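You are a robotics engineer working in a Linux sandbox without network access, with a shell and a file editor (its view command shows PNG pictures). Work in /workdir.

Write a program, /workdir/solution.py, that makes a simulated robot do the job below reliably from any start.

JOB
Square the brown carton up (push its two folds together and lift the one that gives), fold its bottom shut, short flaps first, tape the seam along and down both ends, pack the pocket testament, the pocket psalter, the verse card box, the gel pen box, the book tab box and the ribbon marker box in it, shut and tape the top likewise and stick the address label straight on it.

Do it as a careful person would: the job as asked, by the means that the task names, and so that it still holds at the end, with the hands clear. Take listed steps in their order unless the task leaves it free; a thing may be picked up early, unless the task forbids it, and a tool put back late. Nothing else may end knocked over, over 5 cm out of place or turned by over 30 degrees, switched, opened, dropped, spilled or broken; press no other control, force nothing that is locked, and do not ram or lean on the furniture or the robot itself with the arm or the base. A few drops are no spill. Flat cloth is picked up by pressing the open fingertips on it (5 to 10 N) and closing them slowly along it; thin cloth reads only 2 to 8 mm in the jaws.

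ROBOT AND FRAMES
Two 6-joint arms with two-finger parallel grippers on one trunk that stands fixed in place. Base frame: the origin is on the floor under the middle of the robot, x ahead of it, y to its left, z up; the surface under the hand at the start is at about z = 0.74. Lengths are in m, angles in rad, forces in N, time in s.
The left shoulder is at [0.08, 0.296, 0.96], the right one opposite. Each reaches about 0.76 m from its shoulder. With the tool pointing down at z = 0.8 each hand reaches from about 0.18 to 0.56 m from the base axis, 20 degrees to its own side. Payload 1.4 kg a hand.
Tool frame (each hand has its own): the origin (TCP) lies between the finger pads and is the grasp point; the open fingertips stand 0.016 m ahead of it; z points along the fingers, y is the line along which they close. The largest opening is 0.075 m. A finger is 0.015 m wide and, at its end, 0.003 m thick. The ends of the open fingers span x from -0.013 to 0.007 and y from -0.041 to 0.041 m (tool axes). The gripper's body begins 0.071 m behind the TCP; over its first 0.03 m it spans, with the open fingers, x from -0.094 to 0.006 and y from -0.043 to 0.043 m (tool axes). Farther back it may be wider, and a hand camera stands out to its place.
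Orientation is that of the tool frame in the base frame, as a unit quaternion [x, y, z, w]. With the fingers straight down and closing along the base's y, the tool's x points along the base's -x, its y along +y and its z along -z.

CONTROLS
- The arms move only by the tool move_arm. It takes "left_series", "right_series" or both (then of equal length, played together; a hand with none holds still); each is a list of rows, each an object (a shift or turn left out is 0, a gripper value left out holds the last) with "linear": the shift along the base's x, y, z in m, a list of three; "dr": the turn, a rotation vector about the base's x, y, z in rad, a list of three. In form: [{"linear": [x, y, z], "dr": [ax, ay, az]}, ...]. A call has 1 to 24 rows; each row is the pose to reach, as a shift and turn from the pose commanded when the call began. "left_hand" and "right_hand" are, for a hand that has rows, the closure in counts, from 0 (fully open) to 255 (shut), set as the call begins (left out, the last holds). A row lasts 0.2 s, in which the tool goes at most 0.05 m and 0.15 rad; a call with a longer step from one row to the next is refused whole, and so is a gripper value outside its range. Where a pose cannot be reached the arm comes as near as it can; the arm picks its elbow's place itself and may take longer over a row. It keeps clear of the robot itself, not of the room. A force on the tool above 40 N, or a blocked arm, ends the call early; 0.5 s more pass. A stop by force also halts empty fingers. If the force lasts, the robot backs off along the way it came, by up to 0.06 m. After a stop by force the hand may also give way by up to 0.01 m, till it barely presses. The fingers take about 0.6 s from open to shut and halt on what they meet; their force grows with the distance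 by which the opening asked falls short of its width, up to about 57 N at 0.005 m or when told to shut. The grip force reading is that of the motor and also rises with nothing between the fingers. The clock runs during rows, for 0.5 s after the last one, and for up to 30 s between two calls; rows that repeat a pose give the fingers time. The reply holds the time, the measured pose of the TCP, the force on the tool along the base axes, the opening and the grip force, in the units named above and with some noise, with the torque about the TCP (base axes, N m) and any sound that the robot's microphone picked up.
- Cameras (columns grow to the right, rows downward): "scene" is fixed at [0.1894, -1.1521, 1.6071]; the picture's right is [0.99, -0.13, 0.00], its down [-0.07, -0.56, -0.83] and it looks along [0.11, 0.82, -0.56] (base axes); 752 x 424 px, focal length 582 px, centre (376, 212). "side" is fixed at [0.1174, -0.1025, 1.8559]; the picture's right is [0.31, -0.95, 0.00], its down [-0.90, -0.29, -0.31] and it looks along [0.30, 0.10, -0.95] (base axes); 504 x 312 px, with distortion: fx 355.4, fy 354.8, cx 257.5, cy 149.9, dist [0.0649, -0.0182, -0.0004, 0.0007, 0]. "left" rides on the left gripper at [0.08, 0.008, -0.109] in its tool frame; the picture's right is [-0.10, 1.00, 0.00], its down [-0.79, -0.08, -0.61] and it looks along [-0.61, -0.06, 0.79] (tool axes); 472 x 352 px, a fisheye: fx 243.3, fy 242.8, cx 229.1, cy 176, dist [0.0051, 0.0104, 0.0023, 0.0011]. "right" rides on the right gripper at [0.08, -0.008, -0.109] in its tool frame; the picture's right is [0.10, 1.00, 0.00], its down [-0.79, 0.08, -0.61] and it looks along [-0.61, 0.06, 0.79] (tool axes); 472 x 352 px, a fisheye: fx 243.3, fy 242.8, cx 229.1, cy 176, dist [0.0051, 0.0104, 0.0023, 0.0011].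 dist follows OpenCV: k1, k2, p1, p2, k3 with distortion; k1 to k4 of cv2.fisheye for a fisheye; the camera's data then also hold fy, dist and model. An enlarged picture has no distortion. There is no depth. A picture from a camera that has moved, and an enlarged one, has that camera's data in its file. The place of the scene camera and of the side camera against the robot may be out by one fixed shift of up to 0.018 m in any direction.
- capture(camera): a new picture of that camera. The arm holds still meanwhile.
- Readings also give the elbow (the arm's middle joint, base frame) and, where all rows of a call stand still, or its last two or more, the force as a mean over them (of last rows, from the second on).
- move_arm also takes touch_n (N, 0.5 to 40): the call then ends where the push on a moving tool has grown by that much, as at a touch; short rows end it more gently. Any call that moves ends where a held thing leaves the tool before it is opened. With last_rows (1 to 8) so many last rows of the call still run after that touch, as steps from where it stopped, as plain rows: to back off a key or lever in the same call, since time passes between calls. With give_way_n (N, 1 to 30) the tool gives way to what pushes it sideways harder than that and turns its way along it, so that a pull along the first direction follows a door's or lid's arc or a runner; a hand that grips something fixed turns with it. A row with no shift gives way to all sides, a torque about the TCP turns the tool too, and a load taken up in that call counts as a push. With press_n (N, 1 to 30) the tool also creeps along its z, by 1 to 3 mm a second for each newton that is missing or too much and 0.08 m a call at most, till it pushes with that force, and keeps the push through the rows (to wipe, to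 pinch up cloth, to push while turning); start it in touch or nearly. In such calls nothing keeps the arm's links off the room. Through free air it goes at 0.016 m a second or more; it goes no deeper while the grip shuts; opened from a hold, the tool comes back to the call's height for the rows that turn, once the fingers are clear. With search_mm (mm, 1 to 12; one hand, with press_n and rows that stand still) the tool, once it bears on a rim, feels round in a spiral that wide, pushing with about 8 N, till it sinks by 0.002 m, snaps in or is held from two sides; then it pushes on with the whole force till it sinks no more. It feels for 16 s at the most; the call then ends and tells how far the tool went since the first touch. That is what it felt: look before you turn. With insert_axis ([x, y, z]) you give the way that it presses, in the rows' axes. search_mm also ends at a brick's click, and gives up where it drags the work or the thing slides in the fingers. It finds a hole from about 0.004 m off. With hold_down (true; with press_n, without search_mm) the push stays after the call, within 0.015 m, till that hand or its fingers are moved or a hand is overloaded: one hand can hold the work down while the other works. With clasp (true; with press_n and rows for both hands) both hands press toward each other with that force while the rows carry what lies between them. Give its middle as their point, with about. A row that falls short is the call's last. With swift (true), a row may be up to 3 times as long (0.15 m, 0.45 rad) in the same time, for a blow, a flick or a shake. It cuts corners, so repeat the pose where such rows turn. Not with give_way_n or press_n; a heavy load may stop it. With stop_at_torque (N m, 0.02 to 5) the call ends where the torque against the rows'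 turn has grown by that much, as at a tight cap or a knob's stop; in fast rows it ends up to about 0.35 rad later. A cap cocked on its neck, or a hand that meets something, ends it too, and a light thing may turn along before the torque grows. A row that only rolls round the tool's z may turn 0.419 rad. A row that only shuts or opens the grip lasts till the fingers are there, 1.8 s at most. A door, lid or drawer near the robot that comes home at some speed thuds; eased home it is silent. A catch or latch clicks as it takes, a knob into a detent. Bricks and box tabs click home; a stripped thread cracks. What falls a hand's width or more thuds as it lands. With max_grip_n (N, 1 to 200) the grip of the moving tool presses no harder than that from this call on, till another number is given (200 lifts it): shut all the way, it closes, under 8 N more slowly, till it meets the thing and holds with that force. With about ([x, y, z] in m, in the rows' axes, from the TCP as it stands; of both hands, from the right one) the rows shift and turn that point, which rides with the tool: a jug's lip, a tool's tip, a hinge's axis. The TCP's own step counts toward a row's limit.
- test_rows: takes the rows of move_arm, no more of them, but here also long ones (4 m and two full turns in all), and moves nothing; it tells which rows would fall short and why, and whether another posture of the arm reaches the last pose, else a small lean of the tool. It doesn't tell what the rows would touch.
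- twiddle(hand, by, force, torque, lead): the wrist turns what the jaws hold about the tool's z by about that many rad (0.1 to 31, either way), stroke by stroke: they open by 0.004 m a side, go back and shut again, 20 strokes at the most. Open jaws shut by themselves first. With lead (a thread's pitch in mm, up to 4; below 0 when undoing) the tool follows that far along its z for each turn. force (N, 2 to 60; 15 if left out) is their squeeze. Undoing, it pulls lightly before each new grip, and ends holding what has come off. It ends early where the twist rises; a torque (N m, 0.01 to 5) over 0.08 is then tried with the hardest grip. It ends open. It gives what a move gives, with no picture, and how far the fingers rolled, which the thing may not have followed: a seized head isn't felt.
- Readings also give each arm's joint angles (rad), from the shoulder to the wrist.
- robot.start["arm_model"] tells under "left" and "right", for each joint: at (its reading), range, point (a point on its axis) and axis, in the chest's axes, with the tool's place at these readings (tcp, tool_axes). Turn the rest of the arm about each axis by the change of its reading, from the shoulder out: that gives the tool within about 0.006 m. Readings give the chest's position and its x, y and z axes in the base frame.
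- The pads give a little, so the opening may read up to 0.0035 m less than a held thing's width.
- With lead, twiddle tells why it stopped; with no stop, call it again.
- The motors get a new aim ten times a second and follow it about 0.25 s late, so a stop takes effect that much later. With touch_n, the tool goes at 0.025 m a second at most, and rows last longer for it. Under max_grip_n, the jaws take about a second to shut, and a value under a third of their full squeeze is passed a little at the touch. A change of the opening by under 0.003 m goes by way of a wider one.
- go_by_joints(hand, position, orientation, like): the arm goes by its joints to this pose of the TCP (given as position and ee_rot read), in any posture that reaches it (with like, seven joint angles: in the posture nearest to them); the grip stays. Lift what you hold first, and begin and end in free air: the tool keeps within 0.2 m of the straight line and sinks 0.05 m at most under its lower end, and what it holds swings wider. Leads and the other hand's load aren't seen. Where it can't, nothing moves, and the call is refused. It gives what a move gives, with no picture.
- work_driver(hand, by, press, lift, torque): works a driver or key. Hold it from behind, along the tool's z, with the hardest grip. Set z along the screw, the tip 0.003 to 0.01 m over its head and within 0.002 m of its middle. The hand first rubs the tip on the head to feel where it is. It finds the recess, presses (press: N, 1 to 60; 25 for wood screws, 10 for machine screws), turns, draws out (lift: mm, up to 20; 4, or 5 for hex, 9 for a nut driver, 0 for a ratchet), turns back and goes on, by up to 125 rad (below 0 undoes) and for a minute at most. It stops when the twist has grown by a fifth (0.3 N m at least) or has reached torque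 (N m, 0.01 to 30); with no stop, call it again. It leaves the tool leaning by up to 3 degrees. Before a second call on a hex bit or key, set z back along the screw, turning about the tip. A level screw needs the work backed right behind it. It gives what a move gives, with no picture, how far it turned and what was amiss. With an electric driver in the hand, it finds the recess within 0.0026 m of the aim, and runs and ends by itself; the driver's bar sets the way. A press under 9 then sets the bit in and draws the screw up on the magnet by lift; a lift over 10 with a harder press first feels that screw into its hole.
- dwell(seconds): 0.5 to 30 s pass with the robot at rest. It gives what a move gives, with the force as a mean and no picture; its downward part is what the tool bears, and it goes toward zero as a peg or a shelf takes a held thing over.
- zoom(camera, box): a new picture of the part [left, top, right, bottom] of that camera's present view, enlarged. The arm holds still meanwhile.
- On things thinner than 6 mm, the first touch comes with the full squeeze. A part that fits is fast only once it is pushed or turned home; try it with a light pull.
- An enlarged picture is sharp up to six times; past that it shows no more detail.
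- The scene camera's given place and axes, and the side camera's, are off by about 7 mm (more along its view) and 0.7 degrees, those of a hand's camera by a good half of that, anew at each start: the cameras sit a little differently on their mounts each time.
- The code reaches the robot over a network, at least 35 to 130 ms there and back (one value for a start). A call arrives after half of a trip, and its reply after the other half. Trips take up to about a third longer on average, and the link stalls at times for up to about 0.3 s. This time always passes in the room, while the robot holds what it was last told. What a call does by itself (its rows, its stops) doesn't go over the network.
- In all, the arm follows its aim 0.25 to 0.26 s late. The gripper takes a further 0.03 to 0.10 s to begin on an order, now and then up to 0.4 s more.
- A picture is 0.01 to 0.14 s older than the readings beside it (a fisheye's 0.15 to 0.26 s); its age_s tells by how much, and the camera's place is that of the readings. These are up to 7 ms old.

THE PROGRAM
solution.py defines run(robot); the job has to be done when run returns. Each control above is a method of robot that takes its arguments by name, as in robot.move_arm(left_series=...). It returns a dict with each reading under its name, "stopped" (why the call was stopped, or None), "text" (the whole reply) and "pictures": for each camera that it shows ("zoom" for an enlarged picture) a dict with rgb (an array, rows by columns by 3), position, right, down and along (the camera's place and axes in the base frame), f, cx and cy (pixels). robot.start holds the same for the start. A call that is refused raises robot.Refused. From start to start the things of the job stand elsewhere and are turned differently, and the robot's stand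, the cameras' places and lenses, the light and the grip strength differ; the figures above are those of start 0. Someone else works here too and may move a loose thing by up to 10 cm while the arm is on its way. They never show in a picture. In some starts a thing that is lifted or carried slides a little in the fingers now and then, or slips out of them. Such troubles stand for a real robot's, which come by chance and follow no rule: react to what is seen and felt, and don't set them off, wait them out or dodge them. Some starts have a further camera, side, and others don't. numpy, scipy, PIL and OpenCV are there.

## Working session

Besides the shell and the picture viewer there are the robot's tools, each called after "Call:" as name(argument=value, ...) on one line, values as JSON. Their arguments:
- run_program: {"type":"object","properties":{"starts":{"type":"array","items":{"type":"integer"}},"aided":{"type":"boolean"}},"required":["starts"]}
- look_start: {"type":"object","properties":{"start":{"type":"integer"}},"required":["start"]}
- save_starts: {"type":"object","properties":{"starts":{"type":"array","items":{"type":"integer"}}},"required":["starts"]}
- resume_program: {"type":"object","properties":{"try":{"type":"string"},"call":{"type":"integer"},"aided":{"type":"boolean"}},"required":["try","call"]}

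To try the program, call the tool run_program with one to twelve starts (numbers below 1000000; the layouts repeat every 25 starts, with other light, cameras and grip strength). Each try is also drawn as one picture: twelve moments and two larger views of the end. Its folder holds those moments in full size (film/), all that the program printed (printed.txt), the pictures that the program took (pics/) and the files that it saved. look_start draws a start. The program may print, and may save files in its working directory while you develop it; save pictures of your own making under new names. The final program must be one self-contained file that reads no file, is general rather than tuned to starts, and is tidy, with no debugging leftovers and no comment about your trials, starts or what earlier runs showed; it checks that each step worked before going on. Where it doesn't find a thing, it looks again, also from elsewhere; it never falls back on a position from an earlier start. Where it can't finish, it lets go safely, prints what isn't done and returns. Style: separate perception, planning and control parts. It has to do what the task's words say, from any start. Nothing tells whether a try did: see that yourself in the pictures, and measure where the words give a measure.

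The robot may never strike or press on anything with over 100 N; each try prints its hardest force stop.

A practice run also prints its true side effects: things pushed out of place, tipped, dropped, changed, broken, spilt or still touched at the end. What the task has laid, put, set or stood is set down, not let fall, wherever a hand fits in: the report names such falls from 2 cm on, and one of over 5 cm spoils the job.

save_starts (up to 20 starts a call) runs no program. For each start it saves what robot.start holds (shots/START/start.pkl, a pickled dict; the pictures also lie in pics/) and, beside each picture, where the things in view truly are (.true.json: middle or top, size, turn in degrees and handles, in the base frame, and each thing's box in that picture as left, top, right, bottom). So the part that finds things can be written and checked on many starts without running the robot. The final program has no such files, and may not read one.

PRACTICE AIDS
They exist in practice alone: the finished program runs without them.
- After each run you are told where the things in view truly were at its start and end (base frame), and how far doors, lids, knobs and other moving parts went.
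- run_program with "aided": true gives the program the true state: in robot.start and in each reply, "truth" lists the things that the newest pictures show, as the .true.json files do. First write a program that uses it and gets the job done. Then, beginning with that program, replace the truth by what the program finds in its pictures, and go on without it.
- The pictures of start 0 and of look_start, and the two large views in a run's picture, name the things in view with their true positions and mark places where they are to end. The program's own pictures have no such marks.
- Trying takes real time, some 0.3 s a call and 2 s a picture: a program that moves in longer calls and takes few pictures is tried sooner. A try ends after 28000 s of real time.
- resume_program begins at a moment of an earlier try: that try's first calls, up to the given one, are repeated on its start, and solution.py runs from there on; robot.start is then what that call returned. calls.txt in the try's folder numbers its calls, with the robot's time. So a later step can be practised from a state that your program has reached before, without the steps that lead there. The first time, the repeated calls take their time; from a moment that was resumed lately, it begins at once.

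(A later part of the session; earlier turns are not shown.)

```bash
cd /workdir; wc -l src/*.py dev/*.py tools/*
```

```text
    23 src/00_head.py
   124 src/10_geometry.py
   141 src/20_arm.py
   151 src/30_things.py
     4 src/40_perception.py
   168 src/50_planning.py
   214 src/52_plan_carton.py
   136 src/54_plan_tape.py
   124 src/56_plan_goods.py
    78 src/60_control.py
   173 src/70_job.py
   107 dev/ctl.py
    23 dev/dry.py
    29 dev/fake.py
    31 dev/feas.py
    64 dev/kin.py
     7 dev/lay.py
   118 dev/rig.py
  1356 dev/sol.py
   108 dev/steps.py
    33 dev/t1.py
    18 dev/t10.py
    15 dev/t11.py
    14 dev/t12.py
    18 dev/t13.py
    10 dev/t14.py
    28 dev/t2.py
    23 dev/t3.py
    17 dev/t4.py
    15 dev/t5.py
     9 dev/t6.py
    18 dev/t7.py
    19 dev/t8.py
    18 dev/t9.py
    85 dev/vis.py
     4 tools/build
     1 tools/dry
     4 tools/log
    18 tools/mont.py
     3 tools/py
     3 tools/sol
     4 tools/v
  3556 total
```

```bash
cd /workdir; cat src/00_head.py src/10_geometry.py src/20_arm.py src/30_things.py src/40_perception.py
```

```text
"""Set up, pack, tape and label a shipping carton with two arms.

The file has five parts: models (geometry, arms, things), perception, planning,
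control, and the job, which strings the steps together and checks each of them.
Poses are 4 x 4 matrices in the base frame; a stack of them is a path. Lengths
are in metres and forces in newtons; angles are in degrees, except joint angles.
"""
from collections import namedtuple
from dataclasses import dataclass, field, replace
from functools import partial

import cv2
import numpy as np
from scipy.optimize import least_squares
from scipy.spatial.transform import Rotation

HANDS = ("left", "right")
SIDE = {"left": 1.0, "right": -1.0}
TABLE = 0.74


class Setback(Exception):
    """A step did not have its effect, or cannot be carried out."""
# ======================================================================================
# Models: geometry
# ======================================================================================

def vec(x=0.0, y=0.0, z=0.0):
    return np.stack(np.broadcast_arrays(x, y, z), -1).astype(float)


def norm(v):
    return np.linalg.norm(v, axis=-1)


def unit(v):
    return v / (norm(v)[..., None] + 1e-12)


def identity(shape):
    T = np.empty(shape + (4, 4))
    T[...] = np.eye(4)
    return T


def shift(v):
    T = identity(np.shape(v)[:-1])
    T[..., :3, 3] = v
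    return T


def at(x=0.0, y=0.0, z=0.0):
    return shift(vec(x, y, z))


def turn(axis, degrees):
    T = identity(np.shape(degrees))
    i, j = (axis + 1) % 3, (axis + 2) % 3
    T[..., i, i] = T[..., j, j] = cos(degrees)
    T[..., j, i] = sin(degrees)
    T[..., i, j] = -sin(degrees)
    return T


def Rx(degrees):
    return turn(0, degrees)


def Ry(degrees):
    return turn(1, degrees)


def Rz(degrees):
    return turn(2, degrees)


def sin(degrees):
    return np.sin(np.radians(degrees))


def cos(degrees):
    return np.cos(np.radians(degrees))


def twist(x):
    """The pose with shift x[:3] and rotation vector x[3:]."""
    x = np.array(x, float)
    T = shift(x[..., :3])
    T[..., :3, :3] = Rotation.from_rotvec(x[..., 3:]).as_matrix()
    return T


def inverse(T):
    U = identity(T.shape[:-2])
    U[..., :3, :3] = np.swapaxes(T[..., :3, :3], -1, -2)
    U[..., :3, 3] = -rotate(U, origin(T))
    return U


def origin(T):
    return T[..., :3, 3]


def rotate(T, v):
    return (T[..., :3, :3] @ np.asarray(v, float)[..., None])[..., 0]


def place(T, points):
    """Points (n x 3) given in the frame T, in the frame that T is given in."""
    return np.asarray(points, float) @ np.swapaxes(T[..., :3, :3], -1, -2) + T[..., None, :3, 3]


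def difference(A, B):
    """The shift and the rotation vector, in base axes, that lead from A to B."""
    R = B[..., :3, :3] @ np.swapaxes(A[..., :3, :3], -1, -2)
    return origin(B) - origin(A), Rotation.from_matrix(R).as_rotvec()


def blend(A, B, share):
    move, spin = difference(A, B)
    share = np.asarray(share, float)[..., None]
    T = shift(origin(A) + share * move)
    T[..., :3, :3] = Rotation.from_rotvec(share * spin).as_matrix() @ A[..., :3, :3]
    return T


def heading(T):
    return np.degrees(np.arctan2(T[..., 1, 0], T[..., 0, 0]))


def on_table(x, y, yaw=0.0):
    return at(x, y, TABLE) @ Rz(yaw)


def path(*poses):
    """Poses and paths joined into one path."""
    return np.concatenate([np.reshape(T, (-1, 4, 4)) for T in poses])


def subdivide(paths, step, spin):
    """Paths of equal length, cut alike into steps of at most step (m) and spin (rad)."""
    steps = [difference(P[:-1], P[1:]) for P in paths.values()]
    need = np.max([np.maximum(norm(m) / step, norm(s) / spin) for m, s in steps], axis=0)
    counts = np.maximum(np.ceil(need), 1).astype(int)
    leg = np.repeat(np.arange(len(counts)), counts)
    share = np.concatenate([np.arange(1, n + 1) / n for n in counts])
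    return {name: path(P[0], blend(P[leg], P[leg + 1], share)) for name, P in paths.items()}
# ======================================================================================
# Models: the arms
# ======================================================================================

DOWN = Ry(180)                      # fingers straight down, camera toward the robot
FROM_TIP = at(z=-0.015)             # the TCP as seen from the fingertips
FULL_OPENING = 0.075

JOINT_LOW = np.array([-2.583, -1.536, -1.536, -1.536, -1.536, -2.059])
JOINT_HIGH = np.array([2.583, 2.059, 1.483, 1.536, 1.536, 2.059])
JOINT_STIFFNESS = np.array([280, 280, 280, 13.5, 13.5, 12.0])          # N m / rad
JOINT_FLEX = np.radians([0, 0.1, 0.1, 0.5, 0.7, 0])                    # unread, per N m
JOINT_PLAY = np.radians([0, 0.25, 0.1, 0.1, 0.1, 0])
LINK_MASSES = ((1, (0, 0, 0.13), 1.4), (2, (0.12, 0, 0.05), 1.0), (3, (0.05, 0, 0.02), 0.45),
               (4, (0.03, 0, 0), 0.4), (5, (0.08, 0, 0), 0.6))
LINK_OFFSETS = (at(0.02), at(z=0.264), at(0.245, 0, 0.06), at(0.074))
FLANGE = at(0.1663, 0, -0.044) @ Ry(90)


def arm_spheres():
    """Balls that cover an arm: link, centre, radius and the finger (-1, 0, 1) they ride on."""
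    rods = [(0, (0, 0, -0.04), (0.01, 0, 0), 0.052, 2, 0),
            (1, (0, 0, 0.05), (0, 0, 0.264), 0.042, 5, 0),
            (2, (0.05, 0, 0.06), (0.245, 0, 0.06), 0.038, 6, 0),
            (3, (0.03, 0, 0.04), (0.03, 0, 0.04), 0.034, 1, 0),
            (3, (0.074, 0, 0.055), (0.074, 0, 0), 0.035, 3, 0),
            (6, (-0.044, 0, -0.14), (-0.044, 0, -0.1), 0.031, 3, 0),
            (6, (-0.083, -0.035, -0.08), (-0.083, 0.035, -0.08), 0.012, 4, 0),
            (6, (-0.005, -0.035, -0.08), (-0.005, 0.035, -0.08), 0.012, 4, 0),
            (6, (0.01, 0, -0.125), (0.06, 0, -0.125), 0.008, 4, 0),
            (6, (0.088, 0, -0.119), (0.088, 0, -0.119), 0.02, 1, 0)]
    for s in (-1, 1):
        rods += [(6, (0, s * 0.002, 0.011), (-0.002, s * 0.008, -0.022), 0.004, 4, s),
                 (6, (-0.004, s * 0.009, -0.036), (-0.004, s * 0.017, -0.06), 0.008, 3, s),
                 (6, (-0.02, s * 0.003, -0.006), (-0.078, s * 0.016, -0.062), 0.006, 5, s)]
    balls = [(link, centre, radius, finger) for link, a, b, radius, count, finger in rods
             for centre in np.linspace(a, b, count)]
    return [np.array(column) for column in zip(*balls)]


BALL_LINK, BALL_CENTRE, BALL_RADIUS, BALL_FINGER = arm_spheres()
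MOVING_BALLS = np.flatnonzero(BALL_LINK > 0)
BODY_BALLS = np.flatnonzero((BALL_LINK > 0) & ((BALL_FINGER == 0) | (BALL_CENTRE[:, 2] < -0.03)))
LIMB_BALLS = np.flatnonzero(BALL_LINK <= 2)[:-1]
TOOL_BALLS = np.flatnonzero(BALL_LINK == 6)[3:]


class Arm:
    """One arm's kinematics, with the errors by which it differs from its readings.

    errors: six joint offsets, the twist of the arm's foot and the twist of its camera.
    """

    ERROR_SPREAD = np.r_[np.radians([1, 1, 1, 3, 3, 3]), [0.012] * 3, np.radians([0.6, 0.6, 0.01]),
                         [0.004] * 3, np.radians([0.4] * 3)]

    def __init__(self, hand, errors=np.zeros(18)):
        self.hand = hand
        self.errors = errors
        self.foot = at(0.06, 0.3 * SIDE[hand], 0.96)
        self.misplacement = self.foot @ twist(errors[6:12]) @ inverse(self.foot)
        self.camera_twist = twist(errors[12:])

    def frames(self, q):
        """The nominal frames of the six links and of the tool."""
        a = np.degrees(np.moveaxis(q, -1, 0))
        frames = [self.foot @ Rz(a[0])]
        for offset, joint in zip(LINK_OFFSETS, (Ry(a[1]), Ry(a[2]), Ry(a[3]), Rz(-a[4]))):
            frames.append(frames[-1] @ offset @ joint)
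        frames.append(frames[-1] @ Rx(a[5]))
        return frames + [frames[-1] @ FLANGE]

    def solve(self, T):
        """Nominal joint angles for a tool pose, and the reach that is left (negative: too far)."""
        wrist = inverse(self.foot) @ T @ inverse(FLANGE)
        x, y, z = np.moveaxis(origin(wrist), -1, 0)
        q1 = np.arctan2(y, x)
        M = Rz(-np.degrees(q1)) @ wrist
        q5 = -np.arcsin(np.clip(M[..., 1, 0], -1, 1))
        pitch = np.arctan2(-M[..., 2, 0], M[..., 0, 0])
        q6 = np.arctan2(-M[..., 1, 2], M[..., 1, 1])
        out, up = np.hypot(x, y) - 0.02 - 0.074 * np.cos(pitch), z + 0.074 * np.sin(pitch)
        upper, fore, span = 0.264, np.hypot(0.245, 0.06), np.hypot(out, up)
        bend = np.arccos(np.clip((span ** 2 - upper ** 2 - fore ** 2) / (2 * upper * fore), -1, 1))
        q2 = np.arctan2(out, up) - np.arctan2(fore * np.sin(bend), upper + fore * np.cos(bend))
        q3 = bend - np.arctan2(0.245, 0.06)
        q4 = (pitch - q2 - q3 + np.pi) % (2 * np.pi) - np.pi
        return np.stack([q1, q2, q3, q4, q5, q6], -1), upper + fore - span

    @staticmethod
    def torques(frames, link, point, force):
        """The joint torques of a force (base axes) at a point of a link."""
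        spot = origin(frames[link]) + rotate(frames[link], point)
        torque = np.zeros(spot.shape[:-1] + (6,))
        for joint, (axis, sign) in enumerate(((2, 1), (1, 1), (1, 1), (1, 1), (2, -1), (0, 1))):
            if joint <= link:
                moment = np.cross(spot - origin(frames[joint]), force)
                torque[..., joint] = sign * (frames[joint][..., :3, axis] * moment).sum(-1)
        return torque

    def sag(self, q):
        """How far the arm's weight bends the joints beyond their readings."""
        frames = self.frames(q)
        load = sum(self.torques(frames, link, centre, (0, 0, -9.81 * mass))
                   for link, centre, mass in LINK_MASSES)
        return JOINT_FLEX * load + JOINT_PLAY * np.tanh(load / 0.05)

    def tool(self, q, sag=None):
        """Where the tool truly is when the joints read q."""
        sag = self.sag(q) if sag is None else sag
        return self.misplacement @ self.frames(q + self.errors[:6] + sag)[-1]

    def posture(self, T):
        """The joint readings, sag aside, of a true tool pose, and their room (rad) to a limit."""
        q, slack = self.solve(inverse(self.misplacement) @ T)
        q = q - self.errors[:6]
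        room = np.minimum(q - JOINT_LOW, JOINT_HIGH - q).min(-1)
        return q, np.minimum(room, 8 * slack)

    def true(self, reading):
        return self.tool(self.solve(reading)[0])

    def reading(self, T):
        """The pose to command so that the tool truly gets to T, within the joints' ranges."""
        q = self.posture(T)[0]
        q = np.clip(q - self.sag(q), JOINT_LOW + 0.01, JOINT_HIGH - 0.01)
        q[..., 2] = np.maximum(q[..., 2], -1.15)
        return self.frames(q)[-1]

    def pressing(self, T, force, point=(0, 0, 0.015)):
        """The pose to aim at so that the soft arm, held up at T, exerts the force there."""
        q = self.solve(inverse(self.misplacement) @ T)[0]
        frames = self.frames(q)
        bent = self.frames(q + self.torques(frames, 6, point, force) / JOINT_STIFFNESS)
        return T @ inverse(frames[-1]) @ bent[-1]

    def balls(self, q, opening, true=True):
        """The centres of the covering balls, truly or as the robot's own checks see them."""
        frames = np.stack(self.frames(q + self.errors[:6] if true else q), -3)
        frames = (self.misplacement @ frames if true else frames)[..., BALL_LINK, :, :]
        return origin(frames) + rotate(frames, BALL_CENTRE + vec(y=BALL_FINGER * opening / 2))
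# ======================================================================================
# Models: the things of the job
# ======================================================================================

# A convex part of a thing; its form is "box", "drum" (round about z) or "sheet" (thin in z).
Solid = namedtuple("Solid", "pose half colour form", defaults=(None, "box"))

UNIT_BOX = np.array([(x, y, z) for z in (-1, 1) for x in (-1, 1) for y in (-1, 1)], float)
UNIT_DRUM = np.array([(cos(a), sin(a), z) for z in (-1, 1) for a in range(0, 360, 12)])


def corners_of(solid):
    return place(solid.pose, solid.half * (UNIT_DRUM if solid.form == "drum" else UNIT_BOX))


BOARD = 0.0033
HALF_LENGTH, HALF_WIDTH = 0.1117, 0.0767        # to the middle of the walls' board
LONG_HINGE, SHORT_HINGE = 0.051, 0.0475         # flap hinges, from half the carton's height
FLAP = 0.075
FLAT = 2.3                                      # the wall angle of the carton as it comes

# Length, width, height and colour of what is to be packed.
ITEMS = {"pocket testament": (0.088, 0.056, 0.024, "maroon"),
         "pocket psalter": (0.084, 0.054, 0.018, "blue"),
         "verse card box": (0.088, 0.052, 0.024, "green"),
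         "gel pen box": (0.145, 0.044, 0.022, "orange"),
         "book tab box": (0.070, 0.040, 0.020, "pink"),
         "ribbon marker box": (0.100, 0.036, 0.020, "purple")}


@dataclass(frozen=True)
class Carton:
    """The carton's state.

    ground: the frame on the table under the middle of its lowest wall or end, y along its length.
    tumbles: quarter turns about y from lying with its bottom toward the robot.
    wall: the angle of the short walls, 90 when squared.
    bottom, top: the angles of the flaps on the front, left, back and right walls, 90 when shut.
    """

    ground: np.ndarray
    tumbles: int = 0
    wall: float = FLAT
    bottom: tuple = (0, 0, 0, 0)
    top: tuple = (0, 0, 0, 0)

    @property
    def middle(self):
        """The level frame in the middle of the squared carton."""
        lying = HALF_WIDTH + BOARD / 2
        heights = (lying, LONG_HINGE + FLAP, lying, LONG_HINGE + BOARD / 2 + 0.0005)
        return self.ground @ at(z=heights[self.tumbles])

    @property
    def mouth(self):
        """The level frame on the middle of the upper end's seam."""
        return self.middle @ at(z=LONG_HINGE + BOARD / 2)

    def with_upper_flaps(self, near, far, left, right):
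        if self.tumbles == 1:
            return replace(self, bottom=(near, left, far, right))
        return replace(self, top=(far, left, near, right))

    def solids(self):
        body = self.middle @ Ry(90 * self.tumbles)
        rise = 2 * HALF_WIDTH * vec(0, -cos(self.wall), sin(self.wall))
        rise[2] += BOARD * max(0.0, cos(self.wall)) ** 8
        right, left = vec(0, -HALF_LENGTH, -HALF_WIDTH), vec(0, HALF_LENGTH, -HALF_WIDTH)
        corners = [right, left, left + rise, right + rise, right]
        parts = []
        for i in range(4):
            run = corners[i + 1] - corners[i]
            slope = np.degrees(np.arctan2(run[2], run[1]))
            wall = body @ shift(corners[i] + run / 2) @ Rx(slope)
            hinge, half = (LONG_HINGE, SHORT_HINGE)[i % 2], norm(run) / 2 - BOARD / 2
            parts.append(Solid(wall, vec(hinge, half, BOARD / 2), "card", "sheet"))
            for end, angle in ((-1, self.bottom[i]), (1, self.top[i])):
                flap = wall @ at(end * hinge) @ Ry(-end * angle) @ at(end * FLAP / 2)
                parts.append(Solid(flap, vec(FLAP / 2, half - 0.003, BOARD / 2), "card", "sheet"))
        return parts


def item_solids(name, ground):
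    """An item lying on the frame ground, its length along x."""
    *size, colour = ITEMS[name]
    return [Solid(ground @ at(z=size[2] / 2), np.array(size) / 2, colour)]


# The gun's frame lies in the middle of its roller: x from the handle toward the roller, z along
# the roller (up as it lies on the table). It lays tape while it travels toward its -y.
ROLLER = 0.012
GUN_HALF_WIDTH = 0.029
GUN_HANDLE_Y = 0.0335
GUN_HANDLE_THICKNESS = 0.022
GUN_WEIGHT, GUN_BALANCE = 4.5, (-0.125, 0.05, 0)


def gun_solids(gun):
    return [Solid(gun @ at(-0.233, GUN_HANDLE_Y), vec(0.062, 0.011, 0.015), "red"),
            Solid(gun @ at(-0.1055, 0.0605), vec(0.053, 0.053, 0.024), "tape", "drum"),
            Solid(gun, vec(ROLLER, ROLLER, 0.024), "tape", "drum"),
            Solid(gun @ at(-0.058, -0.002) @ Rz(-10), vec(0.057, 0.001, 0.024), "tape")]


LABEL_HEIGHT = 0.075                # of the feeder's top over the table


def label_solids(label):
    """The label, its length along x."""
    return [Solid(label, vec(0.05, 0.031, 0.0002), "white", "sheet")]


def feeder_solids(label):
    return [Solid(label @ at(0.04, 0, -LABEL_HEIGHT / 2), vec(0.06, 0.047, LABEL_HEIGHT / 2))]


def fixed_solids(flat):
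    """The table, the robot's own stand, and a slanted keep-out zone behind the flat carton."""
    x, y, _ = origin(flat.ground @ at(y=-HALF_WIDTH))
    return [Solid(at(0.6, 0, TABLE - 0.1), vec(1.0, 1.5, 0.1)),
            Solid(at(-0.05, 0, 0.86), vec(0.17, 0.42, 0.035)),
            Solid(at(-0.07, 0, 1.3), vec(0.04, 0.04, 0.45)),
            Solid(on_table(x + 0.165, y) @ Ry(25) @ at(0.1, 0, 0.15), vec(0.1, 0.17, 0.15))]


@dataclass
class World:
    """All that the program believes about the robot and the table."""

    arms: dict = field(default_factory=lambda: {hand: Arm(hand) for hand in HANDS})
    aim: dict = field(default_factory=dict)         # hand -> commanded pose, as the robot reads
    opening: dict = field(default_factory=lambda: dict.fromkeys(HANDS, FULL_OPENING))
    load: dict = field(default_factory=dict)        # hand -> held solids, in the tool frame
    fixed: list = field(default_factory=list)
    items: dict = field(default_factory=dict)       # name -> ground frame, while on the table
    carton: Carton = None
    gun: np.ndarray = None                          # while it lies on the table
    feeder: np.ndarray = None                       # the label's frame on its feeder

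    def tool(self, hand):
        return self.arms[hand].true(self.aim[hand])

    def obstacles(self):
        groups = {name: item_solids(name, ground) for name, ground in self.items.items()}
        groups["table"], groups["fixed"] = self.fixed[:1], self.fixed[1:]
        for name, state, solids in (("carton", self.carton, Carton.solids),
                                    ("gun", self.gun, gun_solids),
                                    ("feeder", self.feeder, feeder_solids)):
            if state is not None:
                groups[name] = solids(state)
        return groups
def tool_reading(reply, hand):
    T = shift(reply[f"{hand}_position"])
    T[:3, :3] = Rotation.from_quat(reply[f"{hand}_ee_rot"]).as_matrix()
    return T
```

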